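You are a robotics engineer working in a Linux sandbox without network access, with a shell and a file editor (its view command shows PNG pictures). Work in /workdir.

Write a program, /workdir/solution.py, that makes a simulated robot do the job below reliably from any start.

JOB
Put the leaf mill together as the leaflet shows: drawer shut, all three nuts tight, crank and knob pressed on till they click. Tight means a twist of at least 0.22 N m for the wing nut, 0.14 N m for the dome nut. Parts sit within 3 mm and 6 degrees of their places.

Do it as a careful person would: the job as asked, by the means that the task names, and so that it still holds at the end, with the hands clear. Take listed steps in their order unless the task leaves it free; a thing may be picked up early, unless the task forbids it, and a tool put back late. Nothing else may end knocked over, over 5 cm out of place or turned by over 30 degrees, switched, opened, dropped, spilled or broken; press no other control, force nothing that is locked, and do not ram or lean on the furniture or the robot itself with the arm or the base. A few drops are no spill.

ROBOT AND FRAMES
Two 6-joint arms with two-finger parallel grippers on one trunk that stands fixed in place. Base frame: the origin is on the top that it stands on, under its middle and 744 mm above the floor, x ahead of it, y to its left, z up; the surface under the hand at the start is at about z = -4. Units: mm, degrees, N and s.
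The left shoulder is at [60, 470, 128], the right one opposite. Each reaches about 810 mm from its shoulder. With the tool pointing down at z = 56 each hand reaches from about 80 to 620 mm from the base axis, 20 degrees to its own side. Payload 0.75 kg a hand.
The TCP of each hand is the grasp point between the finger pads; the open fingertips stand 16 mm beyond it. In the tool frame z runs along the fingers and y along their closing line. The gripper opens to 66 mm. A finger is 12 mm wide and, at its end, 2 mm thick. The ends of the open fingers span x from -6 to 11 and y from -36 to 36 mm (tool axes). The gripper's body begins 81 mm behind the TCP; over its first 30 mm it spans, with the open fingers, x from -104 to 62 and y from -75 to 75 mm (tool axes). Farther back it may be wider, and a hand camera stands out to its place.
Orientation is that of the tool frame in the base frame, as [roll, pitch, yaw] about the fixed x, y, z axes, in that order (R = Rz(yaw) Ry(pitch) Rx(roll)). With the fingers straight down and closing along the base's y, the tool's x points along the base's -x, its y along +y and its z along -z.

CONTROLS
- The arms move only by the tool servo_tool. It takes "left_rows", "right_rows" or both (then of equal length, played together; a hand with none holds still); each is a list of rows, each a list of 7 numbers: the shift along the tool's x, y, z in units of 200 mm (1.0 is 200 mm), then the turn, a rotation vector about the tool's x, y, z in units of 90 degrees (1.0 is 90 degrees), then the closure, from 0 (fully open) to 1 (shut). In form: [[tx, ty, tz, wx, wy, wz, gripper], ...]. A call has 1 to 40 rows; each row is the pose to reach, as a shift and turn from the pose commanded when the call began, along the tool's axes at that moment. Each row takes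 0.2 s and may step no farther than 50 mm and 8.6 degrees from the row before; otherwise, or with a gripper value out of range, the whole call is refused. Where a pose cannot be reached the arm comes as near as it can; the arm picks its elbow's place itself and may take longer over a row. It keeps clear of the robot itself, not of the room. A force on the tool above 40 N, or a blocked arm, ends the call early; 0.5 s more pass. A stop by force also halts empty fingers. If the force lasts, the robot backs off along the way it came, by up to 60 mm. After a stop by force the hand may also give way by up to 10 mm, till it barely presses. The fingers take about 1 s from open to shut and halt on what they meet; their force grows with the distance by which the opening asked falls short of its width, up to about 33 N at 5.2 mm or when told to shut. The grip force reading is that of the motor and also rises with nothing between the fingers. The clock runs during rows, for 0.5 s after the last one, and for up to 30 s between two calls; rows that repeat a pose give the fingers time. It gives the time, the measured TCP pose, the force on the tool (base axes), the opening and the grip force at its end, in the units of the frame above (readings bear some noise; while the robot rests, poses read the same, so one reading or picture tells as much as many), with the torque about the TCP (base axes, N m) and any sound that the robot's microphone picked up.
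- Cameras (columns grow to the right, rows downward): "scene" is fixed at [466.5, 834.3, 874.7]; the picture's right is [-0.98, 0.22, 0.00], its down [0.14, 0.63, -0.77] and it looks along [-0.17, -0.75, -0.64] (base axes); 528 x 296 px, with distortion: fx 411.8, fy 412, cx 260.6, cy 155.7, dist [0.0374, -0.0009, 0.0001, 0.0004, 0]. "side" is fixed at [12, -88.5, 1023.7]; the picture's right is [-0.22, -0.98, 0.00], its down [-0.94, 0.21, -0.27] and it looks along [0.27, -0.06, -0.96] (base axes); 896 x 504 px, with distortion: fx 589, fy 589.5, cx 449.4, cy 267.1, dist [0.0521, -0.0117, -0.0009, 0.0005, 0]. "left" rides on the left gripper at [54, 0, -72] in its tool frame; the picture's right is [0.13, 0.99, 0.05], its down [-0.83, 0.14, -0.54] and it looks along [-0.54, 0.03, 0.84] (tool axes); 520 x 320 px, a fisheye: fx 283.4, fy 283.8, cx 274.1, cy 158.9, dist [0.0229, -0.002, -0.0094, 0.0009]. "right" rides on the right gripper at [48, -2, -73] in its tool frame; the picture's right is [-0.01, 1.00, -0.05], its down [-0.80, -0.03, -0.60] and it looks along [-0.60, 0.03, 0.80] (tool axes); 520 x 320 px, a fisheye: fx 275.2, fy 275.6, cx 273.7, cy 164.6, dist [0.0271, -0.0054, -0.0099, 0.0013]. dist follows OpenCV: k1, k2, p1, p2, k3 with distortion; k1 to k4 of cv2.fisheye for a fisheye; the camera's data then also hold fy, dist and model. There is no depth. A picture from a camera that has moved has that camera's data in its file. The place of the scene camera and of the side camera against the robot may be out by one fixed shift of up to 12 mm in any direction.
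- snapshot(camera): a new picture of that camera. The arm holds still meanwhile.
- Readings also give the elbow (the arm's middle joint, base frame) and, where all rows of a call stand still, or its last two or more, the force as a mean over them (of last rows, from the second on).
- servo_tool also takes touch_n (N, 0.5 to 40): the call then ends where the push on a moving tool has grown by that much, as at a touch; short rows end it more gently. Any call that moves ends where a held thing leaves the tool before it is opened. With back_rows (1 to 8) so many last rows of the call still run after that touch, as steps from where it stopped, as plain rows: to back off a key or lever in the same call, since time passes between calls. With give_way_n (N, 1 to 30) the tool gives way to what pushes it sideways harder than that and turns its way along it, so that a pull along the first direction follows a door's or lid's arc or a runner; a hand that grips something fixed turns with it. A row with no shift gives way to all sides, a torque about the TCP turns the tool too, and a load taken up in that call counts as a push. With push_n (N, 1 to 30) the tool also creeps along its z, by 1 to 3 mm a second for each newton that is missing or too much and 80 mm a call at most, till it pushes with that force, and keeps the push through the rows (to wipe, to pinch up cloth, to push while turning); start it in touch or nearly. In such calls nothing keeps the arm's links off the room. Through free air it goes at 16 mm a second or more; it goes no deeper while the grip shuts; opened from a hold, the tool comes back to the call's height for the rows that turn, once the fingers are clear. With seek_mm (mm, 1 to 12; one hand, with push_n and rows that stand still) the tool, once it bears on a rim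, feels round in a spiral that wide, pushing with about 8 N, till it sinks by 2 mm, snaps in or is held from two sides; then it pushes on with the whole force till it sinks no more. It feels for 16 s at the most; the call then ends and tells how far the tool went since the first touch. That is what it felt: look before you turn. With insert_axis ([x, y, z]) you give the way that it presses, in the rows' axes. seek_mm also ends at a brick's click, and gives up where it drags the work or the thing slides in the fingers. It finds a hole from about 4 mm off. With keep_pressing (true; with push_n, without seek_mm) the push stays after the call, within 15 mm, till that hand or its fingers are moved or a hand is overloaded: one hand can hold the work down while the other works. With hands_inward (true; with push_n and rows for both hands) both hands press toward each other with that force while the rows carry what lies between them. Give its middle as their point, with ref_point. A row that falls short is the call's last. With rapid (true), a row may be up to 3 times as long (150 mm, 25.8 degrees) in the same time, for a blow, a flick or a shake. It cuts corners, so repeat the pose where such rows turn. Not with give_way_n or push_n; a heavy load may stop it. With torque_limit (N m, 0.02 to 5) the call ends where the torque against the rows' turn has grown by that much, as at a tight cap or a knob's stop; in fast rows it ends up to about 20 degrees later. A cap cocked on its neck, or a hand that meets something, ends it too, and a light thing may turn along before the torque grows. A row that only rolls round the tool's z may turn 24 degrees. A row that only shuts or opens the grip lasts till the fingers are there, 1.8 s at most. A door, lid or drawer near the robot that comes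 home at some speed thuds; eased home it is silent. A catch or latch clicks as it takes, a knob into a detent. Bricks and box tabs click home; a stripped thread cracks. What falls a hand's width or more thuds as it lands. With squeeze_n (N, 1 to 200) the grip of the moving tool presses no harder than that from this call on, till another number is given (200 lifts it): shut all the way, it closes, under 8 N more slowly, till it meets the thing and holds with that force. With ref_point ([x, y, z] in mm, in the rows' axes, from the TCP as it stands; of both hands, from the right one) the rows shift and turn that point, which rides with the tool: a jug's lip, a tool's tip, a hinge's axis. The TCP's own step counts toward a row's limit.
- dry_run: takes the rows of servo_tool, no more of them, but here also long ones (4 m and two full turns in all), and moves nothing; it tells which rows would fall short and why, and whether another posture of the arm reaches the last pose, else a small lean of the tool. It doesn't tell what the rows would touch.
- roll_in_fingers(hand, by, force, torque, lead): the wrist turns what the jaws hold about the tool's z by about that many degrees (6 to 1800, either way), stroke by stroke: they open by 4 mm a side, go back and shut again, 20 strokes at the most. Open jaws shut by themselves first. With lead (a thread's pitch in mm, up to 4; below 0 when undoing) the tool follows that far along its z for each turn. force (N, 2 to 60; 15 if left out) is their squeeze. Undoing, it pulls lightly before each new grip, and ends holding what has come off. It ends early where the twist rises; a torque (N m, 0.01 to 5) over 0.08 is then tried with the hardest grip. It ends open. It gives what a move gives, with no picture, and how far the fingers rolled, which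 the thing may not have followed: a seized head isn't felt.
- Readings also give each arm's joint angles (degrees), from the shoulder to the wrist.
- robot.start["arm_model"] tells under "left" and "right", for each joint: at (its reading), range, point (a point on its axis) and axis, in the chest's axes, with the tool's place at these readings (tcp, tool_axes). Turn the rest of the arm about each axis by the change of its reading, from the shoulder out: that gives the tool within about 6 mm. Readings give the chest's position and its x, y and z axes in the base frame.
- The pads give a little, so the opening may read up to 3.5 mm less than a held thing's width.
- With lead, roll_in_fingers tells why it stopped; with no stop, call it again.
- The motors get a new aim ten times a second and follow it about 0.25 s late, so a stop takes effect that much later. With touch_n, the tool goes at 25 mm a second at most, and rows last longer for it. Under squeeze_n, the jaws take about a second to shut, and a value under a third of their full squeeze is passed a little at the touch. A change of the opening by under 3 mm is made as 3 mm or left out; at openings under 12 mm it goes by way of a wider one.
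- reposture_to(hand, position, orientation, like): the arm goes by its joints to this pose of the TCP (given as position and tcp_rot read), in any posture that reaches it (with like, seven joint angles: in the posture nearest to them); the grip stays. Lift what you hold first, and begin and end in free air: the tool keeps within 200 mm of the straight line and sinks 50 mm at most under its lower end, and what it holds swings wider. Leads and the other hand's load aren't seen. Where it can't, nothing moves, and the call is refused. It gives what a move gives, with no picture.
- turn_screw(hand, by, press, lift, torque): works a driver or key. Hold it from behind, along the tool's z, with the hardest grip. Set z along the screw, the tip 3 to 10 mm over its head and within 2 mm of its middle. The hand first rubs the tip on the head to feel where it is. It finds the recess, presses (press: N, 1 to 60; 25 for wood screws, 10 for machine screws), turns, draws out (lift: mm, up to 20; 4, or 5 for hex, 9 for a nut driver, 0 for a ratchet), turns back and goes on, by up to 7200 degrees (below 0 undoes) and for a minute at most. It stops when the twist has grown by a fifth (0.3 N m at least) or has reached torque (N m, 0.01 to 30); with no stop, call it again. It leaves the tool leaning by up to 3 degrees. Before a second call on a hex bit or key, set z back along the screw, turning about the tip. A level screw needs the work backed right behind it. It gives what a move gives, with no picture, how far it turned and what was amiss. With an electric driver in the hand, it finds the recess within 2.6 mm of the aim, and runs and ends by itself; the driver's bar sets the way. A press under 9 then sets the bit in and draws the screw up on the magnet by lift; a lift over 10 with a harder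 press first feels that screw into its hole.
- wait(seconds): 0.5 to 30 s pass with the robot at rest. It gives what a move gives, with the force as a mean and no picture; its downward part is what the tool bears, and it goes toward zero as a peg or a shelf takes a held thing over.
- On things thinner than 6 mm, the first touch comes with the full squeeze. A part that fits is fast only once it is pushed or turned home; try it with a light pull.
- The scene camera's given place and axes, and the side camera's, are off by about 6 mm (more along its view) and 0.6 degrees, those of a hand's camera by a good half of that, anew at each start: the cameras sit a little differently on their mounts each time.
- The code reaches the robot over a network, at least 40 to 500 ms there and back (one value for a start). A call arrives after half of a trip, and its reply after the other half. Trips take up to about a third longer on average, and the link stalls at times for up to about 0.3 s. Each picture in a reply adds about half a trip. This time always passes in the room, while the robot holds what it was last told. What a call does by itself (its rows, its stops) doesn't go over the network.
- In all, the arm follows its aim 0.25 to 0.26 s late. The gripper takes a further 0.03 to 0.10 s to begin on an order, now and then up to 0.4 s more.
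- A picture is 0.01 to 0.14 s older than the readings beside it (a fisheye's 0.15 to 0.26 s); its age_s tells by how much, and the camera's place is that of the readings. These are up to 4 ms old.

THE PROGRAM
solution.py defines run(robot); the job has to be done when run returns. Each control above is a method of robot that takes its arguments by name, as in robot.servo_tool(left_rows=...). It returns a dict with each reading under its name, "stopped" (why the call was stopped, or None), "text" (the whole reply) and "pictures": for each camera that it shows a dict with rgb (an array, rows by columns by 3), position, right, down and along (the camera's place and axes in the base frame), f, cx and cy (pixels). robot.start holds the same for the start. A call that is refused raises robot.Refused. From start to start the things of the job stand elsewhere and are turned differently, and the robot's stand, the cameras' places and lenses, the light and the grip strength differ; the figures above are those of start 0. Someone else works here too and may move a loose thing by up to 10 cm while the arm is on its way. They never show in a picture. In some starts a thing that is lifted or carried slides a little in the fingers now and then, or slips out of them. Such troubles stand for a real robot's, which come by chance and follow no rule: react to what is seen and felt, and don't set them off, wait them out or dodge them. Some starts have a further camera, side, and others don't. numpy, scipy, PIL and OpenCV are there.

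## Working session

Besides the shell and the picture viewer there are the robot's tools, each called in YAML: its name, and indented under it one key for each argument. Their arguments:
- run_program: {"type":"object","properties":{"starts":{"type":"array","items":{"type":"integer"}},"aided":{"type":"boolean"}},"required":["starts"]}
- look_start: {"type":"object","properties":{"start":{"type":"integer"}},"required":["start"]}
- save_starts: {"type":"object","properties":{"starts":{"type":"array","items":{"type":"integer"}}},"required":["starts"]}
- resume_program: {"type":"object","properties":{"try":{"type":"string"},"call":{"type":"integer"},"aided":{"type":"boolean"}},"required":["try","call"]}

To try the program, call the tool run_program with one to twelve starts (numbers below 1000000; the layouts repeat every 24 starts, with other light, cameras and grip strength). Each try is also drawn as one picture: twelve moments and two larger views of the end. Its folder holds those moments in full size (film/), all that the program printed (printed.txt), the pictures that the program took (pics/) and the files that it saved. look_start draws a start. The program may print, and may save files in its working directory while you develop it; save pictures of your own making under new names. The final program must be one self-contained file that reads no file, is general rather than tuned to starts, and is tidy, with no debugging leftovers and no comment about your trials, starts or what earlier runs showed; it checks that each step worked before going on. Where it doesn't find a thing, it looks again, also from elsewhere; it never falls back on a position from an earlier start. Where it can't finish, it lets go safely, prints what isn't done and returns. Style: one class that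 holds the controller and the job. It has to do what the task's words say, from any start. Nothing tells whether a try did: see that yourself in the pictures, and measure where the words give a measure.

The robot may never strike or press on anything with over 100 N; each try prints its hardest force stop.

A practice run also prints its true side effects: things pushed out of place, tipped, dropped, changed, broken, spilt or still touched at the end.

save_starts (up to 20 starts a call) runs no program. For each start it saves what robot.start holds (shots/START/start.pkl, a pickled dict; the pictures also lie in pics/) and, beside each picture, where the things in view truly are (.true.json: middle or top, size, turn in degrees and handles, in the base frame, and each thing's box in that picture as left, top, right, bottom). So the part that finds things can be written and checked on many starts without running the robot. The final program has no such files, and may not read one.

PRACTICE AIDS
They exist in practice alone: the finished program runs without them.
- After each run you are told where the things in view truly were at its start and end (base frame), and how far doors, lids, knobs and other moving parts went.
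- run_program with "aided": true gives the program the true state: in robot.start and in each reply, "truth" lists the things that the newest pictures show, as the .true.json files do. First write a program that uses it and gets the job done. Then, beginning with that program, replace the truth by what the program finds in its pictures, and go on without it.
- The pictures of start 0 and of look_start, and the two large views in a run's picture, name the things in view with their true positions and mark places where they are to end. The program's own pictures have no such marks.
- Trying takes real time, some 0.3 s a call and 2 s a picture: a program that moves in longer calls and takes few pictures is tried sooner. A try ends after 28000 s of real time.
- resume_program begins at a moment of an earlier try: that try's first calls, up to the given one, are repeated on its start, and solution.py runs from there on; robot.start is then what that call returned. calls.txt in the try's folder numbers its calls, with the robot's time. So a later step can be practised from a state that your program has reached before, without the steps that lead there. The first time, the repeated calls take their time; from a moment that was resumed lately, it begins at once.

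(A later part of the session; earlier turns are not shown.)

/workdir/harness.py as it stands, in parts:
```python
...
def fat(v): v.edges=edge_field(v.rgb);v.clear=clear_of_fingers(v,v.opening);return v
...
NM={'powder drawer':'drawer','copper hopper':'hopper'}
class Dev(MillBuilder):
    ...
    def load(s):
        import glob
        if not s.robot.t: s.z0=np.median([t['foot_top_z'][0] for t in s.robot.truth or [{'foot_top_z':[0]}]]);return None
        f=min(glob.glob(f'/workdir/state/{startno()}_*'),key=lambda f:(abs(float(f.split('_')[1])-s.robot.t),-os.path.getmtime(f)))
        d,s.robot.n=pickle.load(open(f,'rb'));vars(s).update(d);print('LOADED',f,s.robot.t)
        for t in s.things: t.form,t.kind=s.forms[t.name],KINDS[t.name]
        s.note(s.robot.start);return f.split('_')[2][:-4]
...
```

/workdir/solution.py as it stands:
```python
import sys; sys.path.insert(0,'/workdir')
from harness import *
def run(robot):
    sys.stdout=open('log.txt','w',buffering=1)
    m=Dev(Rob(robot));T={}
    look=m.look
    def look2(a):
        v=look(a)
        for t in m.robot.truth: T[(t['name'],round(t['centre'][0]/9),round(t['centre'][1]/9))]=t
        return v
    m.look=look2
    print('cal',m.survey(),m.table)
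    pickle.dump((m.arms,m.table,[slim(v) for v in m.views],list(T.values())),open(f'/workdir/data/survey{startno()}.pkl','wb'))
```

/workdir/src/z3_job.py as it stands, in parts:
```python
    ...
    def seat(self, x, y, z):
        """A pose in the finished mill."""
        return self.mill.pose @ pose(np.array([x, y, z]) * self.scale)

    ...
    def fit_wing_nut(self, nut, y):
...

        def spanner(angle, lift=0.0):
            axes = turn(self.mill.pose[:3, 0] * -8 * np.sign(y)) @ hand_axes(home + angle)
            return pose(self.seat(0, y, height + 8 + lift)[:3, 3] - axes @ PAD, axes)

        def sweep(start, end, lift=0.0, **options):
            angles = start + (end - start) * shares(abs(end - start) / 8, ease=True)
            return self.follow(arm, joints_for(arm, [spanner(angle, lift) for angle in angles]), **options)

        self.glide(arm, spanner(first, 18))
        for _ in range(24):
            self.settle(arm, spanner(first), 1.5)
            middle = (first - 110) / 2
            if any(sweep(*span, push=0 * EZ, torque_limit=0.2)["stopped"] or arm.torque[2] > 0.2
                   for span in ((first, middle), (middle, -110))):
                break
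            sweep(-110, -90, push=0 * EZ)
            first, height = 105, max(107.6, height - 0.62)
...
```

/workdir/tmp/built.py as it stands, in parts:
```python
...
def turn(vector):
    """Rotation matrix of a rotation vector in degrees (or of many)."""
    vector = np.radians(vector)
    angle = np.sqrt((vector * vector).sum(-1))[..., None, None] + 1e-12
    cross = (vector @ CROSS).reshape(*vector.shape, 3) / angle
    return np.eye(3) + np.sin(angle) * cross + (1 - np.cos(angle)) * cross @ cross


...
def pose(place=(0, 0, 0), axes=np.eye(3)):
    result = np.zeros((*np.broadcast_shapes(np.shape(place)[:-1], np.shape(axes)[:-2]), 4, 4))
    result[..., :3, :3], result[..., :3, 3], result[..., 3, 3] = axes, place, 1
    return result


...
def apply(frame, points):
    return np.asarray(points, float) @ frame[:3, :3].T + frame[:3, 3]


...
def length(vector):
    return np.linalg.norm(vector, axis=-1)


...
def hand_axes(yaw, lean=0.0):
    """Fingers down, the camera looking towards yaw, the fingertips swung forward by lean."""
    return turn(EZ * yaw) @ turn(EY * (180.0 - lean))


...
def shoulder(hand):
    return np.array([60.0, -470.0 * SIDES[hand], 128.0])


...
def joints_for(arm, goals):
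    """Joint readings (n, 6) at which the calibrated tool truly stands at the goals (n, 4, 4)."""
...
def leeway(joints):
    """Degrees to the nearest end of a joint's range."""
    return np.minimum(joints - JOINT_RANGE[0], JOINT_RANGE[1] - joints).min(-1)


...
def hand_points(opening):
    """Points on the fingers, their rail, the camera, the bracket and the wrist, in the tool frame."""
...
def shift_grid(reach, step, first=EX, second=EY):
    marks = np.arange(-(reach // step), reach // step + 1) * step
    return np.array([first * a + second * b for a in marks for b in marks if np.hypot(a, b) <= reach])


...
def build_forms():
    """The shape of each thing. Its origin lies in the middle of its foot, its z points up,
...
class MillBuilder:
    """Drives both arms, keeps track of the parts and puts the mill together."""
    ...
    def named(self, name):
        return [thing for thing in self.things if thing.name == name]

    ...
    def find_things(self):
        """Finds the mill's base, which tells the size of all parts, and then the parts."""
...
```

run_program:
  starts: [8,9,10,11,12,13,14,15]
  aided: true

```text
start 8: the program ran to its end; ended at 156 s after 70 calls; force stops 0; side effects: none; picture: runs/027_start8/film.png
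truly, at the start (base frame, mm): powder drawer middle [316.0, 87.0, 14.0], turned -114.0 degrees; foot bearing middle [111.0, -210.0, 3.0], turned -65.0 degrees; spindle middle [513.0, -389.0, 65.0], turned 141.0 degrees; cone burr middle [213.0, -387.0, 4.0], turned -127.0 degrees; ring burr middle [103.0, -334.0, 5.0], turned -56.0 degrees; spacer middle [175.0, 203.0, 5.0], turned -133.0 degrees; spacer middle [97.0, 216.0, 5.0], turned -99.0 degrees; clamp plate middle [421.0, -64.0, 8.0], turned -86.0 degrees; copper hopper middle [467.0, 83.0, 19.0], turned -106.0 degrees; bearing bar middle [384.0, -266.0, 0.0], turned -88.0 degrees; flanged bush middle [289.0, -413.0, -1.0], turned -79.0 degrees; nylon collar middle [324.0, -340.0, -2.0], turned -85.0 degrees; wing nut middle [202.0, 131.0, 2.0], turned -118.0 degrees; wing nut middle [366.0, 144.0, 2.0], turned -60.0 degrees; crank middle [488.0, -293.0, 7.0], turned -79.0 degrees; dome nut middle [224.0, -251.0, 2.0], turned -66.0 degrees
truly, at the end (base frame, mm): powder drawer middle [316.0, 87.0, 14.0], turned -114.0 degrees; foot bearing middle [111.0, -210.0, 3.0], turned -65.0 degrees; spindle middle [513.0, -389.0, 65.0], turned 141.0 degrees; cone burr middle [213.0, -387.0, 4.0], turned -127.0 degrees; ring burr middle [103.0, -334.0, 5.0], turned -56.0 degrees; spacer middle [175.0, 203.0, 5.0], turned -133.0 degrees; spacer middle [97.0, 216.0, 5.0], turned -99.0 degrees; clamp plate middle [421.0, -64.0, 8.0], turned -86.0 degrees; copper hopper middle [467.0, 83.0, 19.0], turned -106.0 degrees; bearing bar middle [384.0, -266.0, 0.0], turned -88.0 degrees; flanged bush middle [289.0, -413.0, -1.0], turned -79.0 degrees; nylon collar middle [324.0, -340.0, -2.0], turned -85.0 degrees;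 wing nut middle [202.0, 131.0, 2.0], turned -118.0 degrees; wing nut middle [366.0, 144.0, 2.0], turned -60.0 degrees; crank middle [488.0, -293.0, 7.0], turned -79.0 degrees; dome nut middle [224.0, -251.0, 2.0], turned -66.0 degrees

start 9: the program ran to its end; ended at 152 s after 70 calls; force stops 0; side effects: none; picture: runs/027_start9/film.png
truly, at the start (base frame, mm): powder drawer middle [226.0, 60.0, 17.0], turned -86.0 degrees; foot bearing middle [221.0, -132.0, 6.0], turned -108.0 degrees; spindle middle [487.0, -464.0, 73.0], turned -110.0 degrees; cone burr middle [184.0, -315.0, 7.0], turned -80.0 degrees; ring burr middle [309.0, -461.0, 8.0], turned -103.0 degrees; spacer middle [311.0, 104.0, 8.0], turned -96.0 degrees; spacer middle [350.0, 259.0, 8.0], turned -81.0 degrees; clamp plate middle [457.0, -141.0, 10.0], turned 105.0 degrees; copper hopper middle [520.0, 95.0, 23.0], turned -69.0 degrees; bearing bar middle [463.0, -294.0, 2.0], turned -95.0 degrees; flanged bush middle [351.0, -296.0, 2.0], turned -82.0 degrees; nylon collar middle [243.0, -309.0, 0.0], turned -57.0 degrees; wing nut middle [412.0, 98.0, 5.0], turned -138.0 degrees; wing nut middle [315.0, 163.0, 5.0], turned -76.0 degrees; crank middle [508.0, -295.0, 10.0], turned -86.0 degrees; dome nut middle [237.0, -366.0, 4.0], turned -80.0 degrees
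truly, at the end (base frame, mm): powder drawer middle [226.0, 60.0, 17.0], turned -86.0 degrees; foot bearing middle [221.0, -132.0, 6.0], turned -108.0 degrees; spindle middle [487.0, -464.0, 73.0], turned -110.0 degrees; cone burr middle [184.0, -315.0, 7.0], turned -80.0 degrees; ring burr middle [309.0, -461.0, 8.0], turned -103.0 degrees; spacer middle [311.0, 104.0, 8.0], turned -96.0 degrees; spacer middle [350.0, 259.0, 8.0], turned -81.0 degrees; clamp plate middle [457.0, -141.0, 10.0], turned 105.0 degrees; copper hopper middle [520.0, 95.0, 23.0], turned -69.0 degrees; bearing bar middle [463.0, -294.0, 2.0], turned -95.0 degrees; flanged bush middle [351.0, -296.0, 2.0], turned -82.0 degrees; nylon collar middle [243.0, -309.0, 0.0], turned -57.0 degrees; wing nut middle [412.0, 98.0, 5.0], turned -138.0 degrees; wing nut middle [315.0, 163.0, 5.0], turned -76.0 degrees; crank middle [508.0, -295.0, 10.0], turned -86.0 degrees; dome nut middle [237.0, -366.0, 4.0], turned -80.0 degrees

start 10: the program ran to its end; ended at 159 s after 70 calls; force stops 0; side effects: none; picture: runs/027_start10/film.png
truly, at the start (base frame, mm): powder drawer middle [157.0, -17.0, 14.0], turned -103.0 degrees; foot bearing middle [148.0, -137.0, 4.0], turned -112.0 degrees; spindle middle [474.0, -413.0, 67.0], turned 19.0 degrees; cone burr middle [231.0, -392.0, 5.0], turned -106.0 degrees; ring burr middle [177.0, -309.0, 6.0], turned -74.0 degrees; spacer middle [222.0, 74.0, 6.0], turned -57.0 degrees; spacer middle [259.0, 201.0, 6.0], turned -89.0 degrees; clamp plate middle [476.0, -31.0, 9.0], turned 110.0 degrees; copper hopper middle [393.0, 109.0, 19.0], turned -75.0 degrees; bearing bar middle [386.0, -295.0, 0.0], turned -97.0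 degrees; flanged bush middle [244.0, 107.0, -1.0], turned -83.0 degrees; nylon collar middle [283.0, -320.0, -2.0], turned -86.0 degrees; wing nut middle [265.0, -243.0, 2.0], turned 90.0 degrees; wing nut middle [421.0, 201.0, 2.0], turned -61.0 degrees; crank middle [470.0, -308.0, 8.0], turned -41.0 degrees; dome nut middle [244.0, -332.0, 2.0], turned -65.0 degrees
truly, at the end (base frame, mm): powder drawer middle [157.0, -17.0, 14.0], turned -103.0 degrees; foot bearing middle [148.0, -137.0, 4.0], turned -112.0 degrees; spindle middle [474.0, -413.0, 67.0], turned 19.0 degrees; cone burr middle [231.0, -392.0, 5.0], turned -106.0 degrees; ring burr middle [177.0, -309.0, 6.0], turned -74.0 degrees; spacer middle [222.0, 74.0, 6.0], turned -57.0 degrees; spacer middle [259.0, 201.0, 6.0], turned -89.0 degrees; clamp plate middle [476.0, -31.0, 9.0], turned 110.0 degrees; copper hopper middle [393.0, 109.0, 19.0], turned -75.0 degrees; bearing bar middle [386.0, -295.0, 0.0], turned -97.0 degrees; flanged bush middle [244.0, 107.0, -1.0], turned -83.0 degrees; nylon collar middle [283.0, -320.0, -2.0], turned -86.0 degrees; wing nut middle [265.0, -243.0, 2.0], turned 90.0 degrees; wing nut middle [421.0, 201.0, 2.0], turned -61.0 degrees; crank middle [470.0, -308.0, 8.0], turned -41.0 degrees; dome nut middle [244.0, -332.0, 2.0], turned -65.0 degrees

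start 11: the program ran to its end; ended at 170 s after 70 calls; force stops 0; side effects: none; picture: runs/027_start11/film.png
truly, at the start (base frame, mm): powder drawer middle [224.0, 67.0, 20.0], turned -68.0 degrees; foot bearing middle [284.0, -291.0, 9.0], turned -103.0 degrees; spindle middle [470.0, -448.0, 72.0], turned 132.0 degrees; cone burr middle [272.0, -345.0, 10.0], turned -79.0 degrees; ring burr middle [206.0, -404.0, 11.0], turned -104.0 degrees; spacer middle [172.0, 126.0, 11.0], turned -100.0 degrees; spacer middle [221.0, 145.0, 11.0], turned -100.0 degrees; clamp plate middle [469.0, -26.0, 13.0], turned 91.0 degrees; copper hopper middle [433.0, 104.0, 25.0], turned -72.0 degrees; bearing bar middle [393.0, -337.0, 5.0], turned -97.0 degrees; flanged bush middle [163.0, -289.0, 5.0], turned -97.0 degrees; nylon collar middle [314.0, -396.0, 3.0], turned -87.0 degrees; wing nut middle [318.0, 102.0, 8.0], turned -67.0 degrees; wing nut middle [315.0, 184.0, 8.0], turned -68.0 degrees; crank middle [445.0, -296.0, 13.0], turned -71.0 degrees; dome nut middle [305.0, -439.0, 7.0], turned -44.0 degrees
truly, at the end (base frame, mm): powder drawer middle [224.0, 67.0, 20.0], turned -68.0 degrees; foot bearing middle [284.0, -291.0, 9.0], turned -103.0 degrees; spindle middle [470.0, -448.0, 72.0], turned 132.0 degrees; cone burr middle [272.0, -345.0, 10.0], turned -79.0 degrees; ring burr middle [206.0, -404.0, 11.0], turned -104.0 degrees; spacer middle [172.0, 126.0, 11.0], turned -100.0 degrees; spacer middle [221.0, 145.0, 11.0], turned -100.0 degrees; clamp plate middle [469.0, -26.0, 13.0], turned 91.0 degrees; copper hopper middle [433.0, 104.0, 25.0], turned -72.0 degrees; bearing bar middle [393.0, -337.0, 5.0], turned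 -97.0 degrees; flanged bush middle [163.0, -289.0, 5.0], turned -97.0 degrees; nylon collar middle [314.0, -396.0, 3.0], turned -87.0 degrees; wing nut middle [318.0, 102.0, 8.0], turned -67.0 degrees; wing nut middle [315.0, 184.0, 8.0], turned -68.0 degrees; crank middle [445.0, -296.0, 13.0], turned -71.0 degrees; dome nut middle [305.0, -439.0, 7.0], turned -44.0 degrees

start 12: the program ran to its end; ended at 147 s after 70 calls; force stops 0; side effects: none; picture: runs/027_start12/film.png
truly, at the start (base frame, mm): powder drawer middle [462.0, 57.0, 23.0], turned 91.0 degrees; foot bearing middle [108.0, -190.0, 11.0], turned -52.0 degrees; spindle middle [301.0, -501.0, 81.0], turned 116.0 degrees; cone burr middle [134.0, -342.0, 12.0], turned -75.0 degrees; ring burr middle [196.0, -478.0, 13.0], turned -86.0 degrees; spacer middle [132.0, 36.0, 13.0], turned -113.0 degrees; spacer middle [335.0, 230.0, 13.0], turned -93.0 degrees; clamp plate middle [439.0, -122.0, 14.0], turned 73.0 degrees; copper hopper middle [169.0, -29.0, 29.0], turned -84.0 degrees; bearing bar middle [355.0, -336.0, 7.0], turned -111.0 degrees; flanged bush middle [389.0, -259.0, 6.0], turned -72.0 degrees; nylon collar middle [284.0, -303.0, 5.0], turned -106.0 degrees; wing nut middle [261.0, 58.0, 10.0], turned -82.0 degrees; wing nut middle [413.0, 162.0, 10.0], turned -81.0 degrees; crank middle [409.0, -385.0, 15.0], turned -129.0 degrees; dome nut middle [242.0, -397.0, 9.0], turned -70.0 degrees
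truly, at the end (base frame, mm): powder drawer middle [462.0, 57.0, 23.0], turned 91.0 degrees; foot bearing middle [108.0, -190.0, 11.0], turned -52.0 degrees; spindle middle [301.0, -501.0, 81.0], turned 116.0 degrees; cone burr middle [134.0, -342.0, 12.0], turned -75.0 degrees; ring burr middle [196.0, -478.0, 13.0], turned -86.0 degrees; spacer middle [132.0, 36.0, 13.0], turned -113.0 degrees; spacer middle [335.0, 230.0, 13.0], turned -93.0 degrees; clamp plate middle [439.0, -122.0, 14.0], turned 73.0 degrees; copper hopper middle [169.0, -29.0, 29.0], turned -84.0 degrees; bearing bar middle [355.0, -336.0, 7.0], turned -111.0 degrees; flanged bush middle [389.0, -259.0, 6.0], turned -72.0 degrees; nylon collar middle [284.0, -303.0, 5.0], turned -106.0 degrees; wing nut middle [261.0, 58.0, 10.0], turned -82.0 degrees; wing nut middle [413.0, 162.0, 10.0], turned -81.0 degrees; crank middle [409.0, -385.0, 15.0], turned -129.0 degrees; dome nut middle [242.0, -397.0, 9.0], turned -70.0 degrees

start 13: the program ran to its end; ended at 146 s after 70 calls; force stops 0; side effects: none; picture: runs/027_start13/film.png
truly, at the start (base frame, mm): powder drawer middle [188.0, -95.0, 16.0], turned -107.0 degrees; foot bearing middle [292.0, -357.0, 5.0], turned -79.0 degrees; spindle middle [484.0, -548.0, 70.0], turned 91.0 degrees; cone burr middle [290.0, -465.0, 6.0], turned -78.0 degrees; ring burr middle [373.0, -545.0, 7.0], turned -98.0 degrees; spacer middle [181.0, 5.0, 7.0], turned -57.0 degrees; spacer middle [311.0, 113.0, 7.0], turned -76.0 degrees; clamp plate middle [461.0, -146.0, 9.0], turned 84.0 degrees; copper hopper middle [430.0, 13.0, 22.0], turned -101.0 degrees; bearing bar middle [405.0, -367.0, 1.0], turned -117.0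 degrees; flanged bush middle [227.0, -330.0, 1.0], turned -50.0 degrees; nylon collar middle [318.0, -393.0, -1.0], turned -81.0 degrees; wing nut middle [323.0, 0.0, 4.0], turned -97.0 degrees; wing nut middle [390.0, 102.0, 4.0], turned -93.0 degrees; crank middle [517.0, -382.0, 9.0], turned -72.0 degrees; dome nut middle [236.0, -444.0, 4.0], turned -79.0 degrees
truly, at the end (base frame, mm): powder drawer middle [188.0, -95.0, 16.0], turned -107.0 degrees; foot bearing middle [292.0, -357.0, 5.0], turned -79.0 degrees; spindle middle [484.0, -548.0, 70.0], turned 91.0 degrees; cone burr middle [290.0, -465.0, 6.0], turned -78.0 degrees; ring burr middle [373.0, -545.0, 7.0], turned -98.0 degrees; spacer middle [181.0, 5.0, 7.0], turned -57.0 degrees; spacer middle [311.0, 113.0, 7.0], turned -76.0 degrees; clamp plate middle [461.0, -146.0, 9.0], turned 84.0 degrees; copper hopper middle [430.0, 13.0, 22.0], turned -101.0 degrees; bearing bar middle [405.0, -367.0, 1.0], turned -117.0 degrees; flanged bush middle [227.0, -330.0, 1.0], turned -50.0 degrees; nylon collar middle [318.0, -393.0, -1.0], turned -81.0 degrees; wing nut middle [323.0, 0.0, 4.0], turned -97.0 degrees; wing nut middle [390.0, 102.0, 4.0], turned -93.0 degrees; crank middle [517.0, -382.0, 9.0], turned -72.0 degrees; dome nut middle [236.0, -444.0, 4.0], turned -79.0 degrees

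start 14: the program ran to its end; ended at 167 s after 70 calls; force stops 0; side effects: none; picture: runs/027_start14/film.png
truly, at the start (base frame, mm): powder drawer middle [286.0, 19.0, 13.0], turned -110.0 degrees; foot bearing middle [211.0, -323.0, 3.0], turned -132.0 degrees; spindle middle [498.0, -467.0, 67.0], turned -99.0 degrees; cone burr middle [171.0, -330.0, 4.0], turned -103.0 degrees; ring burr middle [216.0, -501.0, 5.0], turned -94.0 degrees; spacer middle [162.0, 28.0, 5.0], turned -80.0 degrees; spacer middle [394.0, 208.0, 5.0], turned -112.0 degrees; clamp plate middle [464.0, -114.0, 7.0], turned 90.0 degrees; copper hopper middle [480.0, 84.0, 19.0], turned -98.0 degrees; bearing bar middle [382.0, -331.0, -1.0], turned -85.0 degrees; flanged bush middle [375.0, 20.0, -2.0], turned -93.0 degrees; nylon collar middle [233.0, -188.0, -3.0], turned -120.0 degrees; wing nut middle [300.0, -352.0, 1.0], turned -89.0 degrees; wing nut middle [324.0, 161.0, 1.0], turned -99.0 degrees; crank middle [468.0, -314.0, 7.0], turned -90.0 degrees; dome nut middle [325.0, -439.0, 1.0], turned -106.0 degrees
truly, at the end (base frame, mm): powder drawer middle [286.0, 19.0, 13.0], turned -110.0 degrees; foot bearing middle [211.0, -323.0, 3.0], turned -132.0 degrees; spindle middle [498.0, -467.0, 67.0], turned -99.0 degrees; cone burr middle [171.0, -330.0, 4.0], turned -103.0 degrees; ring burr middle [216.0, -501.0, 5.0], turned -94.0 degrees; spacer middle [162.0, 28.0, 5.0], turned -80.0 degrees; spacer middle [394.0, 208.0, 5.0], turned -112.0 degrees; clamp plate middle [464.0, -114.0, 7.0], turned 90.0 degrees; copper hopper middle [480.0, 84.0, 19.0], turned -98.0 degrees; bearing bar middle [382.0, -331.0, -1.0], turned -85.0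 degrees; flanged bush middle [375.0, 20.0, -2.0], turned -93.0 degrees; nylon collar middle [233.0, -188.0, -3.0], turned -120.0 degrees; wing nut middle [300.0, -352.0, 1.0], turned -89.0 degrees; wing nut middle [324.0, 161.0, 1.0], turned -99.0 degrees; crank middle [468.0, -314.0, 7.0], turned -90.0 degrees; dome nut middle [325.0, -439.0, 1.0], turned -106.0 degrees

start 15: the program ran to its end; ended at 174 s after 70 calls; force stops 0; side effects: none; picture: runs/027_start15/film.png
truly, at the start (base frame, mm): powder drawer middle [216.0, 17.0, 22.0], turned -119.0 degrees; foot bearing middle [320.0, -330.0, 11.0], turned -80.0 degrees; spindle middle [475.0, -445.0, 77.0], turned -70.0 degrees; cone burr middle [166.0, -356.0, 12.0], turned -111.0 degrees; ring burr middle [73.0, -316.0, 13.0], turned -87.0 degrees; spacer middle [133.0, 155.0, 13.0], turned -122.0 degrees; spacer middle [351.0, 76.0, 13.0], turned -113.0 degrees; clamp plate middle [437.0, -91.0, 15.0], turned 60.0 degrees; copper hopper middle [458.0, 67.0, 28.0], turned -106.0 degrees; bearing bar middle [366.0, -319.0, 7.0], turned -91.0 degrees; flanged bush middle [269.0, -388.0, 7.0], turned -94.0 degrees; nylon collar middle [185.0, -194.0, 5.0], turned -111.0 degrees; wing nut middle [299.0, 120.0, 10.0], turned -100.0 degrees; wing nut middle [338.0, 128.0, 10.0], turned -103.0 degrees; crank middle [450.0, -294.0, 15.0], turned -93.0 degrees; dome nut middle [206.0, -420.0, 10.0], turned -88.0 degrees
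truly, at the end (base frame, mm): powder drawer middle [216.0, 17.0, 22.0], turned -119.0 degrees; foot bearing middle [320.0, -330.0, 11.0], turned -80.0 degrees; spindle middle [475.0, -445.0, 77.0], turned -70.0 degrees; cone burr middle [166.0, -356.0, 12.0], turned -111.0 degrees; ring burr middle [73.0, -316.0, 13.0], turned -87.0 degrees; spacer middle [133.0, 155.0, 13.0], turned -122.0 degrees; spacer middle [351.0, 76.0, 13.0], turned -113.0 degrees; clamp plate middle [437.0, -91.0, 15.0], turned 60.0 degrees; copper hopper middle [458.0, 67.0, 28.0], turned -106.0 degrees; bearing bar middle [366.0, -319.0, 7.0], turned -91.0 degrees; flanged bush middle [269.0, -388.0, 7.0], turned -94.0 degrees; nylon collar middle [185.0, -194.0, 5.0], turned -111.0 degrees; wing nut middle [299.0, 120.0, 10.0], turned -100.0 degrees; wing nut middle [338.0, 128.0, 10.0], turned -103.0 degrees; crank middle [450.0, -294.0, 15.0], turned -93.0 degrees; dome nut middle [206.0, -420.0, 10.0], turned -88.0 degrees
```

run_program:
  starts: [16,17,18,19,20,21,22,23]
  aided: true

```text
start 16: the program ran to its end; ended at 151 s after 70 calls; force stops 0; side effects: none; picture: runs/028_start16/film.png
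truly, at the start (base frame, mm): powder drawer middle [225.0, 113.0, 22.0], turned -78.0 degrees; foot bearing middle [216.0, -101.0, 10.0], turned -138.0 degrees; spindle middle [416.0, -424.0, 80.0], turned -8.0 degrees; cone burr middle [159.0, -191.0, 11.0], turned -89.0 degrees; ring burr middle [92.0, -301.0, 12.0], turned -118.0 degrees; spacer middle [338.0, 232.0, 12.0], turned -118.0 degrees; spacer middle [229.0, 252.0, 12.0], turned -102.0 degrees; clamp plate middle [448.0, -15.0, 14.0], turned 88.0 degrees; copper hopper middle [412.0, 159.0, 28.0], turned -117.0 degrees; bearing bar middle [391.0, -228.0, 6.0], turned -112.0 degrees; flanged bush middle [232.0, -334.0, 5.0], turned -91.0 degrees; nylon collar middle [309.0, -256.0, 4.0], turned -73.0 degrees; wing nut middle [189.0, 194.0, 9.0], turned -96.0 degrees; wing nut middle [280.0, 228.0, 9.0], turned -115.0 degrees; crank middle [433.0, -309.0, 14.0], turned -78.0 degrees; dome nut middle [206.0, -300.0, 8.0], turned -100.0 degrees
truly, at the end (base frame, mm): powder drawer middle [225.0, 113.0, 22.0], turned -78.0 degrees; foot bearing middle [216.0, -101.0, 10.0], turned -138.0 degrees; spindle middle [416.0, -424.0, 80.0], turned -8.0 degrees; cone burr middle [159.0, -191.0, 11.0], turned -89.0 degrees; ring burr middle [92.0, -301.0, 12.0], turned -118.0 degrees; spacer middle [338.0, 232.0, 12.0], turned -118.0 degrees; spacer middle [229.0, 252.0, 12.0], turned -102.0 degrees; clamp plate middle [448.0, -15.0, 14.0], turned 88.0 degrees; copper hopper middle [412.0, 159.0, 28.0], turned -117.0 degrees; bearing bar middle [391.0, -228.0, 6.0], turned -112.0 degrees; flanged bush middle [232.0, -334.0, 5.0], turned -91.0 degrees; nylon collar middle [309.0, -256.0, 4.0], turned -73.0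 degrees; wing nut middle [189.0, 194.0, 9.0], turned -96.0 degrees; wing nut middle [280.0, 228.0, 9.0], turned -115.0 degrees; crank middle [433.0, -309.0, 14.0], turned -78.0 degrees; dome nut middle [206.0, -300.0, 8.0], turned -100.0 degrees

start 17: the program ran to its end; ended at 148 s after 70 calls; force stops 0; side effects: none; picture: runs/028_start17/film.png
truly, at the start (base frame, mm): powder drawer middle [247.0, 55.0, 16.0], turned -74.0 degrees; foot bearing middle [218.0, -140.0, 6.0], turned -39.0 degrees; spindle middle [539.0, -392.0, 71.0], turned -121.0 degrees; cone burr middle [273.0, -311.0, 7.0], turned -40.0 degrees; ring burr middle [335.0, -379.0, 8.0], turned -111.0 degrees; spacer middle [191.0, 193.0, 8.0], turned -60.0 degrees; spacer middle [122.0, 239.0, 8.0], turned -107.0 degrees; clamp plate middle [468.0, -26.0, 10.0], turned 79.0 degrees; copper hopper middle [432.0, 139.0, 22.0], turned -47.0 degrees; bearing bar middle [430.0, -274.0, 2.0], turned -76.0 degrees; flanged bush middle [297.0, -232.0, 1.0], turned -46.0 degrees; nylon collar middle [291.0, -177.0, 0.0], turned -91.0 degrees; wing nut middle [293.0, 192.0, 4.0], turned -111.0 degrees; wing nut middle [356.0, 212.0, 4.0], turned -87.0 degrees; crank middle [501.0, -211.0, 10.0], turned -82.0 degrees; dome nut middle [372.0, -429.0, 4.0], turned -57.0 degrees
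truly, at the end (base frame, mm): powder drawer middle [247.0, 55.0, 16.0], turned -74.0 degrees; foot bearing middle [218.0, -140.0, 6.0], turned -39.0 degrees; spindle middle [539.0, -392.0, 71.0], turned -121.0 degrees; cone burr middle [273.0, -311.0, 7.0], turned -40.0 degrees; ring burr middle [335.0, -379.0, 8.0], turned -111.0 degrees; spacer middle [191.0, 193.0, 8.0], turned -60.0 degrees; spacer middle [122.0, 239.0, 8.0], turned -107.0 degrees; clamp plate middle [468.0, -26.0, 10.0], turned 79.0 degrees; copper hopper middle [432.0, 139.0, 22.0], turned -47.0 degrees; bearing bar middle [430.0, -274.0, 2.0], turned -76.0 degrees; flanged bush middle [297.0, -232.0, 1.0], turned -46.0 degrees; nylon collar middle [291.0, -177.0, 0.0], turned -91.0 degrees; wing nut middle [293.0, 192.0, 4.0], turned -111.0 degrees; wing nut middle [356.0, 212.0, 4.0], turned -87.0 degrees; crank middle [501.0, -211.0, 10.0], turned -82.0 degrees; dome nut middle [372.0, -429.0, 4.0], turned -57.0 degrees

start 18: the program ran to its end; ended at 176 s after 70 calls; force stops 0; side effects: none; picture: runs/028_start18/film.png
truly, at the start (base frame, mm): powder drawer middle [170.0, -21.0, 15.0], turned -80.0 degrees; foot bearing middle [52.0, -165.0, 5.0], turned -77.0 degrees; spindle middle [434.0, -476.0, 66.0], turned -144.0 degrees; cone burr middle [294.0, 191.0, 6.0], turned -88.0 degrees; ring burr middle [70.0, -332.0, 7.0], turned -122.0 degrees; spacer middle [166.0, 66.0, 7.0], turned -68.0 degrees; spacer middle [190.0, 144.0, 7.0], turned -94.0 degrees; clamp plate middle [410.0, -113.0, 9.0], turned 114.0 degrees; copper hopper middle [437.0, 91.0, 20.0], turned -89.0 degrees; bearing bar middle [285.0, -364.0, 1.0], turned -127.0 degrees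; flanged bush middle [246.0, -306.0, 1.0], turned -121.0 degrees; nylon collar middle [206.0, -297.0, -1.0], turned -54.0 degrees; wing nut middle [361.0, 55.0, 3.0], turned -102.0 degrees; wing nut middle [154.0, -229.0, 3.0], turned -128.0 degrees; crank middle [374.0, -359.0, 8.0], turned -132.0 degrees; dome nut middle [171.0, -397.0, 3.0], turned -99.0 degrees
truly, at the end (base frame, mm): powder drawer middle [170.0, -21.0, 15.0], turned -80.0 degrees; foot bearing middle [52.0, -165.0, 5.0], turned -77.0 degrees; spindle middle [434.0, -476.0, 66.0], turned -144.0 degrees; cone burr middle [294.0, 191.0, 6.0], turned -88.0 degrees; ring burr middle [70.0, -332.0, 7.0], turned -122.0 degrees; spacer middle [166.0, 66.0, 7.0], turned -68.0 degrees; spacer middle [190.0, 144.0, 7.0], turned -94.0 degrees; clamp plate middle [410.0, -113.0, 9.0], turned 114.0 degrees; copper hopper middle [437.0, 91.0, 20.0], turned -89.0 degrees; bearing bar middle [285.0, -364.0, 1.0], turned -127.0 degrees; flanged bush middle [246.0, -306.0, 1.0], turned -121.0 degrees; nylon collar middle [206.0, -297.0, -1.0], turned -54.0 degrees; wing nut middle [361.0, 55.0, 3.0], turned -102.0 degrees; wing nut middle [154.0, -229.0, 3.0], turned -128.0 degrees; crank middle [374.0, -359.0, 8.0], turned -132.0 degrees; dome nut middle [171.0, -397.0, 3.0], turned -99.0 degrees

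start 19: the program ran to its end; ended at 157 s after 70 calls; force stops 0; side effects: none; picture: runs/028_start19/film.png
truly, at the start (base frame, mm): powder drawer middle [208.0, 32.0, 23.0], turned -77.0 degrees; foot bearing middle [160.0, 178.0, 12.0], turned -134.0 degrees; spindle middle [435.0, -477.0, 80.0], turned -39.0 degrees; cone burr middle [91.0, -234.0, 13.0], turned -142.0 degrees; ring burr middle [216.0, -448.0, 14.0], turned -109.0 degrees; spacer middle [387.0, 146.0, 14.0], turned -100.0 degrees; spacer middle [169.0, -287.0, 14.0], turned -77.0 degrees; clamp plate middle [432.0, -153.0, 16.0], turned 75.0 degrees; copper hopper middle [474.0, 107.0, 29.0], turned -124.0 degrees; bearing bar middle [381.0, -323.0, 8.0], turned -103.0 degrees; flanged bush middle [307.0, -331.0, 7.0], turned -92.0 degrees; nylon collar middle [172.0, -348.0, 6.0], turned -99.0 degrees; wing nut middle [320.0, 141.0, 10.0], turned -90.0 degrees; wing nut middle [349.0, 64.0, 10.0], turned -115.0 degrees; crank middle [449.0, -347.0, 16.0], turned -88.0 degrees; dome nut middle [210.0, -329.0, 10.0], turned -99.0 degrees
truly, at the end (base frame, mm): powder drawer middle [208.0, 32.0, 23.0], turned -77.0 degrees; foot bearing middle [160.0, 178.0, 12.0], turned -134.0 degrees; spindle middle [435.0, -477.0, 80.0], turned -39.0 degrees; cone burr middle [91.0, -234.0, 13.0], turned -142.0 degrees; ring burr middle [216.0, -448.0, 14.0], turned -109.0 degrees; spacer middle [387.0, 146.0, 14.0], turned -100.0 degrees; spacer middle [169.0, -287.0, 14.0], turned -77.0 degrees; clamp plate middle [432.0, -153.0, 16.0], turned 75.0 degrees; copper hopper middle [474.0, 107.0, 29.0], turned -124.0 degrees; bearing bar middle [381.0, -323.0, 8.0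], turned -103.0 degrees; flanged bush middle [307.0, -331.0, 7.0], turned -92.0 degrees; nylon collar middle [172.0, -348.0, 6.0], turned -99.0 degrees; wing nut middle [320.0, 141.0, 10.0], turned -90.0 degrees; wing nut middle [349.0, 64.0, 10.0], turned -115.0 degrees; crank middle [449.0, -347.0, 16.0], turned -88.0 degrees; dome nut middle [210.0, -329.0, 10.0], turned -99.0 degrees

start 20: the program ran to its end; ended at 167 s after 70 calls; force stops 0; side effects: none; picture: runs/028_start20/film.png
truly, at the start (base frame, mm): powder drawer middle [209.0, 73.0, 22.0], turned -107.0 degrees; foot bearing middle [134.0, -184.0, 10.0], turned -114.0 degrees; spindle middle [529.0, -402.0, 80.0], turned -109.0 degrees; cone burr middle [206.0, -188.0, 11.0], turned -93.0 degrees; ring burr middle [138.0, -322.0, 12.0], turned -90.0 degrees; spacer middle [308.0, 95.0, 12.0], turned -79.0 degrees; spacer middle [129.0, 193.0, 12.0], turned -55.0 degrees; clamp plate middle [432.0, -30.0, 14.0], turned -80.0 degrees; copper hopper middle [402.0, 135.0, 28.0], turned -108.0 degrees; bearing bar middle [356.0, -283.0, 6.0], turned -63.0 degrees; flanged bush middle [212.0, -102.0, 5.0], turned -42.0 degrees; nylon collar middle [268.0, -285.0, 4.0], turned -71.0 degrees; wing nut middle [304.0, 226.0, 9.0], turned -91.0 degrees; wing nut middle [287.0, 154.0, 9.0], turned -108.0 degrees; crank middle [461.0, -268.0, 14.0], turned -109.0 degrees; dome nut middle [222.0, -341.0, 8.0], turned -77.0 degrees
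truly, at the end (base frame, mm): powder drawer middle [209.0, 73.0, 22.0], turned -107.0 degrees; foot bearing middle [134.0, -184.0, 10.0], turned -114.0 degrees; spindle middle [529.0, -402.0, 80.0], turned -109.0 degrees; cone burr middle [206.0, -188.0, 11.0], turned -93.0 degrees; ring burr middle [138.0, -322.0, 12.0], turned -90.0 degrees; spacer middle [308.0, 95.0, 12.0], turned -79.0 degrees; spacer middle [129.0, 193.0, 12.0], turned -55.0 degrees; clamp plate middle [432.0, -30.0, 14.0], turned -80.0 degrees; copper hopper middle [402.0, 135.0, 28.0], turned -108.0 degrees; bearing bar middle [356.0, -283.0, 6.0], turned -63.0 degrees; flanged bush middle [212.0, -102.0, 5.0], turned -42.0 degrees; nylon collar middle [268.0, -285.0, 4.0], turned -71.0 degrees; wing nut middle [304.0, 226.0, 9.0], turned -91.0 degrees; wing nut middle [287.0, 154.0, 9.0], turned -108.0 degrees; crank middle [461.0, -268.0, 14.0], turned -109.0 degrees; dome nut middle [222.0, -341.0, 8.0], turned -77.0 degrees

start 21: the program ran to its end; ended at 169 s after 70 calls; force stops 0; side effects: none; picture: runs/028_start21/film.png
truly, at the start (base frame, mm): powder drawer middle [204.0, -16.0, 21.0], turned -86.0 degrees; foot bearing middle [143.0, -219.0, 11.0], turned -109.0 degrees; spindle middle [314.0, -520.0, 72.0], turned 171.0 degrees; cone burr middle [184.0, -344.0, 12.0], turned -99.0 degrees; ring burr middle [72.0, -330.0, 13.0], turned -137.0 degrees; spacer middle [261.0, 129.0, 13.0], turned -103.0 degrees; spacer middle [342.0, 208.0, 13.0], turned -138.0 degrees; clamp plate middle [442.0, -125.0, 16.0], turned -91.0 degrees; copper hopper middle [473.0, 73.0, 26.0], turned -95.0 degrees; bearing bar middle [337.0, -329.0, 7.0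], turned -93.0 degrees; flanged bush middle [397.0, -167.0, 7.0], turned -74.0 degrees; nylon collar middle [175.0, -266.0, 5.0], turned -77.0 degrees; wing nut middle [205.0, 85.0, 9.0], turned -57.0 degrees; wing nut middle [339.0, 150.0, 9.0], turned -81.0 degrees; crank middle [445.0, -280.0, 14.0], turned -67.0 degrees; dome nut middle [275.0, -398.0, 9.0], turned -106.0 degrees
truly, at the end (base frame, mm): powder drawer middle [204.0, -16.0, 21.0], turned -86.0 degrees; foot bearing middle [143.0, -219.0, 11.0], turned -109.0 degrees; spindle middle [314.0, -520.0, 72.0], turned 171.0 degrees; cone burr middle [184.0, -344.0, 12.0], turned -99.0 degrees; ring burr middle [72.0, -330.0, 13.0], turned -137.0 degrees; spacer middle [261.0, 129.0, 13.0], turned -103.0 degrees; spacer middle [342.0, 208.0, 13.0], turned -138.0 degrees; clamp plate middle [442.0, -125.0, 16.0], turned -91.0 degrees; copper hopper middle [473.0, 73.0, 26.0], turned -95.0 degrees; bearing bar middle [337.0, -329.0, 7.0], turned -93.0 degrees; flanged bush middle [397.0, -167.0, 7.0], turned -74.0 degrees; nylon collar middle [175.0, -266.0, 5.0], turned -77.0 degrees; wing nut middle [205.0, 85.0, 9.0], turned -57.0 degrees; wing nut middle [339.0, 150.0, 9.0], turned -81.0 degrees; crank middle [445.0, -280.0, 14.0], turned -67.0 degrees; dome nut middle [275.0, -398.0, 9.0], turned -106.0 degrees

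start 22: the program ran to its end; ended at 160 s after 70 calls; force stops 0; side effects: none; picture: runs/028_start22/film.png
truly, at the start (base frame, mm): powder drawer middle [163.0, -4.0, 18.0], turned -85.0 degrees; foot bearing middle [355.0, -438.0, 8.0], turned -112.0 degrees; spindle middle [518.0, -326.0, 71.0], turned 149.0 degrees; cone burr middle [256.0, -318.0, 9.0], turned -113.0 degrees; ring burr middle [171.0, -350.0, 10.0], turned -45.0 degrees; spacer middle [192.0, 225.0, 10.0], turned -58.0 degrees; spacer middle [119.0, 209.0, 10.0], turned -46.0 degrees; clamp plate middle [417.0, -123.0, 13.0], turned 82.0 degrees; copper hopper middle [419.0, 48.0, 24.0], turned -86.0 degrees; bearing bar middle [376.0, -286.0, 4.0], turned -114.0 degrees; flanged bush middle [244.0, -191.0, 4.0], turned -96.0 degrees; nylon collar middle [178.0, -212.0, 2.0], turned -79.0 degrees; wing nut middle [288.0, 110.0, 7.0], turned -88.0 degrees; wing nut middle [443.0, 159.0, 7.0], turned -107.0 degrees; crank middle [442.0, -308.0, 12.0], turned -73.0 degrees; dome nut middle [283.0, -381.0, 6.0], turned -135.0 degrees
truly, at the end (base frame, mm): powder drawer middle [163.0, -4.0, 18.0], turned -85.0 degrees; foot bearing middle [355.0, -438.0, 8.0], turned -112.0 degrees; spindle middle [518.0, -326.0, 71.0], turned 149.0 degrees; cone burr middle [256.0, -318.0, 9.0], turned -113.0 degrees; ring burr middle [171.0, -350.0, 10.0], turned -45.0 degrees; spacer middle [192.0, 225.0, 10.0], turned -58.0 degrees; spacer middle [119.0, 209.0, 10.0], turned -46.0 degrees; clamp plate middle [417.0, -123.0, 13.0], turned 82.0 degrees; copper hopper middle [419.0, 48.0, 24.0], turned -86.0 degrees; bearing bar middle [376.0, -286.0, 4.0], turned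 -114.0 degrees; flanged bush middle [244.0, -191.0, 4.0], turned -96.0 degrees; nylon collar middle [178.0, -212.0, 2.0], turned -79.0 degrees; wing nut middle [288.0, 110.0, 7.0], turned -88.0 degrees; wing nut middle [443.0, 159.0, 7.0], turned -107.0 degrees; crank middle [442.0, -308.0, 12.0], turned -73.0 degrees; dome nut middle [283.0, -381.0, 6.0], turned -135.0 degrees

start 23: the program ran to its end; ended at 151 s after 70 calls; force stops 0; side effects: none; picture: runs/028_start23/film.png
truly, at the start (base frame, mm): powder drawer middle [197.0, 52.0, 18.0], turned -72.0 degrees; foot bearing middle [175.0, -252.0, 7.0], turned -100.0 degrees; spindle middle [543.0, -405.0, 72.0], turned 91.0 degrees; cone burr middle [88.0, -225.0, 8.0], turned -43.0 degrees; ring burr middle [158.0, -368.0, 9.0], turned -87.0 degrees; spacer middle [317.0, 81.0, 9.0], turned -79.0 degrees; spacer middle [224.0, 138.0, 9.0], turned -114.0 degrees; clamp plate middle [437.0, -140.0, 10.0], turned 88.0 degrees; copper hopper middle [446.0, 88.0, 23.0], turned -71.0 degrees; bearing bar middle [377.0, -339.0, 3.0], turned -87.0 degrees; flanged bush middle [285.0, -359.0, 2.0], turned -98.0 degrees; nylon collar middle [250.0, -311.0, 1.0], turned -132.0 degrees; wing nut middle [326.0, 134.0, 5.0], turned -102.0 degrees; wing nut middle [352.0, 208.0, 5.0], turned -98.0 degrees; crank middle [448.0, -373.0, 11.0], turned -73.0 degrees; dome nut middle [306.0, -453.0, 5.0], turned -78.0 degrees
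truly, at the end (base frame, mm): powder drawer middle [197.0, 52.0, 18.0], turned -72.0 degrees; foot bearing middle [175.0, -252.0, 7.0], turned -100.0 degrees; spindle middle [543.0, -405.0, 72.0], turned 91.0 degrees; cone burr middle [88.0, -225.0, 8.0], turned -43.0 degrees; ring burr middle [158.0, -368.0, 9.0], turned -87.0 degrees; spacer middle [317.0, 81.0, 9.0], turned -79.0 degrees; spacer middle [224.0, 138.0, 9.0], turned -114.0 degrees; clamp plate middle [437.0, -140.0, 10.0], turned 88.0 degrees; copper hopper middle [446.0, 88.0, 23.0], turned -71.0 degrees; bearing bar middle [377.0, -339.0, 3.0], turned -87.0 degrees; flanged bush middle [285.0, -359.0, 2.0], turned -98.0 degrees; nylon collar middle [250.0, -311.0, 1.0], turned -132.0 degrees; wing nut middle [326.0, 134.0, 5.0], turned -102.0 degrees; wing nut middle [352.0, 208.0, 5.0], turned -98.0 degrees; crank middle [448.0, -373.0, 11.0], turned -73.0 degrees; dome nut middle [306.0, -453.0, 5.0], turned -78.0 degrees
```

```bash
cd /workdir && grep -h "^cal" runs/02[78]_*/log.txt | awk '{printf "%.2f ",$2}'; echo; cat > t_find.py <<'E'
from harness import *
import io,contextlib
F=build_forms()
for s in sys.argv[1:]:
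    m=MillBuilder.__new__(MillBuilder);m.forms=F;m.scale=1;m.things=[]
    m.arms,m.table,m.views,T=pickle.load(open(f'data/survey{s}.pkl','rb'));[fat(v) for v in m.views]
    t0=time.process_time();o=io.StringIO()
    with contextlib.redirect_stdout(o): m.find_things()
    L=[l.split('[')[0].split()[-1].replace('0.','.') for l in o.getvalue().split('\n') if l.startswith('found')];bad=[]
    for t in T:
        n=NM.get(t['name'],t['name'])
        if not m.named(n): continue
        d=min(length(apply(x.pose,{'drawer':[28,0,0],'crank':[0,-39,0]}.get(n,[0,0,0]))[:2]-t['centre'][:2]) for x in m.named(n))
        if d>14:bad.append((n,round(d)))
    p=m.mill.pose[:3,3]
    print(s,'%.0fs %.3f'%(time.process_time()-t0,m.scale),p.round(),'r%.0f'%length((p-shoulder('right'))[:2]),' '.join(L),bad or '',flush=True)
    pickle.dump([(t.name,t.pose,t.scale) for t in m.things],open(f'data/things{s}.pkl','wb'))
E
(python3 t_find.py $(seq 0 2 23) > tmp/f0.txt 2>&1 &  python3 t_find.py $(seq 1 2 23) > tmp/f1.txt 2>&1; wait); sort -n tmp/f0.txt tmp/f1.txt
```

```text
0.33 0.32 0.28 0.31 0.31 0.30 0.28 0.30 0.29 0.30 0.35 0.29 0.31 0.29 0.36 0.34 
0 12s 0.982 [ 344. -128.   -4.] r445 .53 .84 .84 .64 .75 .76 .75 .87 .79 .98 .95 .49 .45 .86 .91 1.0 .88 
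1 12s 0.998 [293. -75.  -1.] r459 .68 .9 .85 .71 .76 .79 .73 .8 .8 1.01 .95 .4 .37 .93 .94 1.07 1.0 
2 12s 0.997 [ 321. -111.   -9.] r444 .58 .87 .86 .72 .8 .77 .86 .87 .86 .99 .97 .49 .4 .9 .98 1.01 1.01 
3 12s 0.990 [349. -88.  -9.] r479 .59 .87 .95 .6 .62 .59 .78 .7 .87 1.0 .93 .49 .4 .82 .95 .88 .9 
4 12s 1.036 [ 326. -145.   -3.] r420 .69 .84 .75 .77 .8 .78 .86 .84 .77 1.0 .97 .46 .38 .84 .92 1.01 .99 
5 12s 0.983 [ 344. -116.   -1.] r454 .66 .92 .99 .74 .86 .63 .85 .71 .85 .93 .91 .33 .09 1.0 .97 1.08 .96 [('wing nut', 648)]
6 12s 0.994 [342. -81.  -4.] r480 .59 .94 .9 .62 .83 .65 .78 .73 .88 .97 .93 .38 .35 .96 1.03 1.02 .97 
7 12s 0.995 [ 347. -112.   -1.] r459 .55 .9 .85 .52 .86 .67 .82 .83 .76 1.02 1.02 .48 .42 .91 1.01 1.0 .89 
8 12s 0.949 [ 329. -108.   -6.] r451 .63 .87 .8 .71 .72 .73 .85 .74 .88 .98 .87 .45 .44 .92 .86 1.03 .91 
9 13s 1.042 [ 344. -119.   -6.] r451 .65 .78 .84 .64 .82 .69 .82 .85 .85 .98 .96 .41 .39 .55 .89 .39 .97 [('flanged bush', 132), ('dome nut', 743)]
10 12s 0.977 [ 328. -122.   -8.] r439 .6 .88 .91 .53 .75 .54 .78 .68 .81 1.06 .97 .41 .38 .97 .91 1.02 .88 
11 12s 0.981 [ 336. -132.   -2.] r436 .6 .75 .86 .63 .77 .71 .76 .88 .79 .98 .91 .36 .32 .93 .97 1.0 .88 
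12 12s 1.086 [ 325. -160.   -1.] r407 .52 .79 .87 .64 .81 .61 .75 .67 .85 1.01 .9 .51 .46 .8 .92 .96 .89 
13 12s 1.004 [ 355. -209.   -7.] r394 .6 .83 .94 .7 .78 .66 .76 .83 .78 .97 .94 .48 .44 .9 .83 1.09 .91 
14 12s 0.989 [ 329. -159.   -8.] r411 .6 .69 .63 .57 .57 .82 .83 .78 .72 .92 .88 .43 .35 .86 .86 .81 .86 
15 13s 1.016 [ 320. -137.   -0.] r423 .6 .84 .76 .59 .79 .84 .86 .7 .78 .95 .91 .48 .43 .89 .89 .88 .86 
16 13s 1.080 [321. -96.  -2.] r456 .59 .81 .87 .73 .64 .65 .9 .83 .85 .95 .87 .49 .45 .97 1.0 1.06 1.01 
17 13s 1.021 [ 356. -101.   -8.] r473 .67 .89 .67 .62 .55 .66 .72 .8 .87 1.01 .89 .5 .43 .95 .92 1.03 .86 
18 13s 0.947 [ 292. -168.   -5.] r381 .53 .9 .82 .64 .56 .66 .85 .87 .85 .98 .89 .41 .23 .98 1.04 .9 .92 [('wing nut', 174)]
19 12s 1.048 [ 318. -141.   -1.] r418 .52 .76 .83 .73 .82 .81 .9 .81 .61 1.01 .93 .35 .21 .72 .88 1.1 .95 
20 12s 1.080 [321. -95.  -3.] r457 .62 .88 .93 .72 .81 .7 .82 .83 .88 1.01 .93 .09 -.09 .57 1.0 .19 .98 [('flanged bush', 239), ('wing nut', 192), ('wing nut', 259), ('dome nut', 240)]
21 13s 0.945 [ 315. -139.    2.] r418 .62 .91 .58 .61 .86 .64 .75 .65 .83 .98 .91 .42 .39 .83 .96 .92 .94 
22 13s 0.971 [324. -75.  -4.] r475 .45 .84 .86 .36 .81 .64 .71 .81 .71 .99 .83 .45 .36 .85 .96 .93 .85 
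23 13s 1.010 [ 338. -141.   -5.] r430 .54 .85 .85 .7 .84 .7 .84 .79 .88 .99 .95 .37 .36 .93 .93 1.07 .89 
```

```bash
cd /workdir
python3 - <<'E'
p='src/z3_job.py';s=open(p).read()
s=s.replace('''        def spanner(angle, lift=0.0):
            axes = turn(self.mill.pose[:3, 0] * -8 * np.sign(y)) @ hand_axes(home + angle)
            return pose(self.seat(0, y, height + 8 + lift)[:3, 3] - axes @ PAD, axes)
''','''        def spanner(angle, lift=0.0):
            axes = turn(lean) @ hand_axes(home + angle)
            return pose(self.seat(0, y, height + 10 + lift)[:3, 3] - axes @ PAD, axes)

        clearance, points, options = self.room(nut), hand_points(arm.opening), []
        for lean in shift_grid(14, 3.5):
            reach = leeway(joints_for(arm, [spanner(angle, 16) for angle in (-110, 0, 110)])).min()
            room = clearance(np.array([spanner(angle, -8) for angle in range(-130, 141, 10)]), points[points[:, 2] < -50], 9).min()
            options.append((min(reach, 4) + room - length(lean) / 3, lean))
        merit, lean = max(options, key=lambda option: option[0])
        print("lean", merit, lean)
''').replace(", 18))",", 16))").replace("first, 18)","first, 16)")
open(p,'w').write(s)
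E
cp dev_steps.py solution.py
```

```text
(no output)
```

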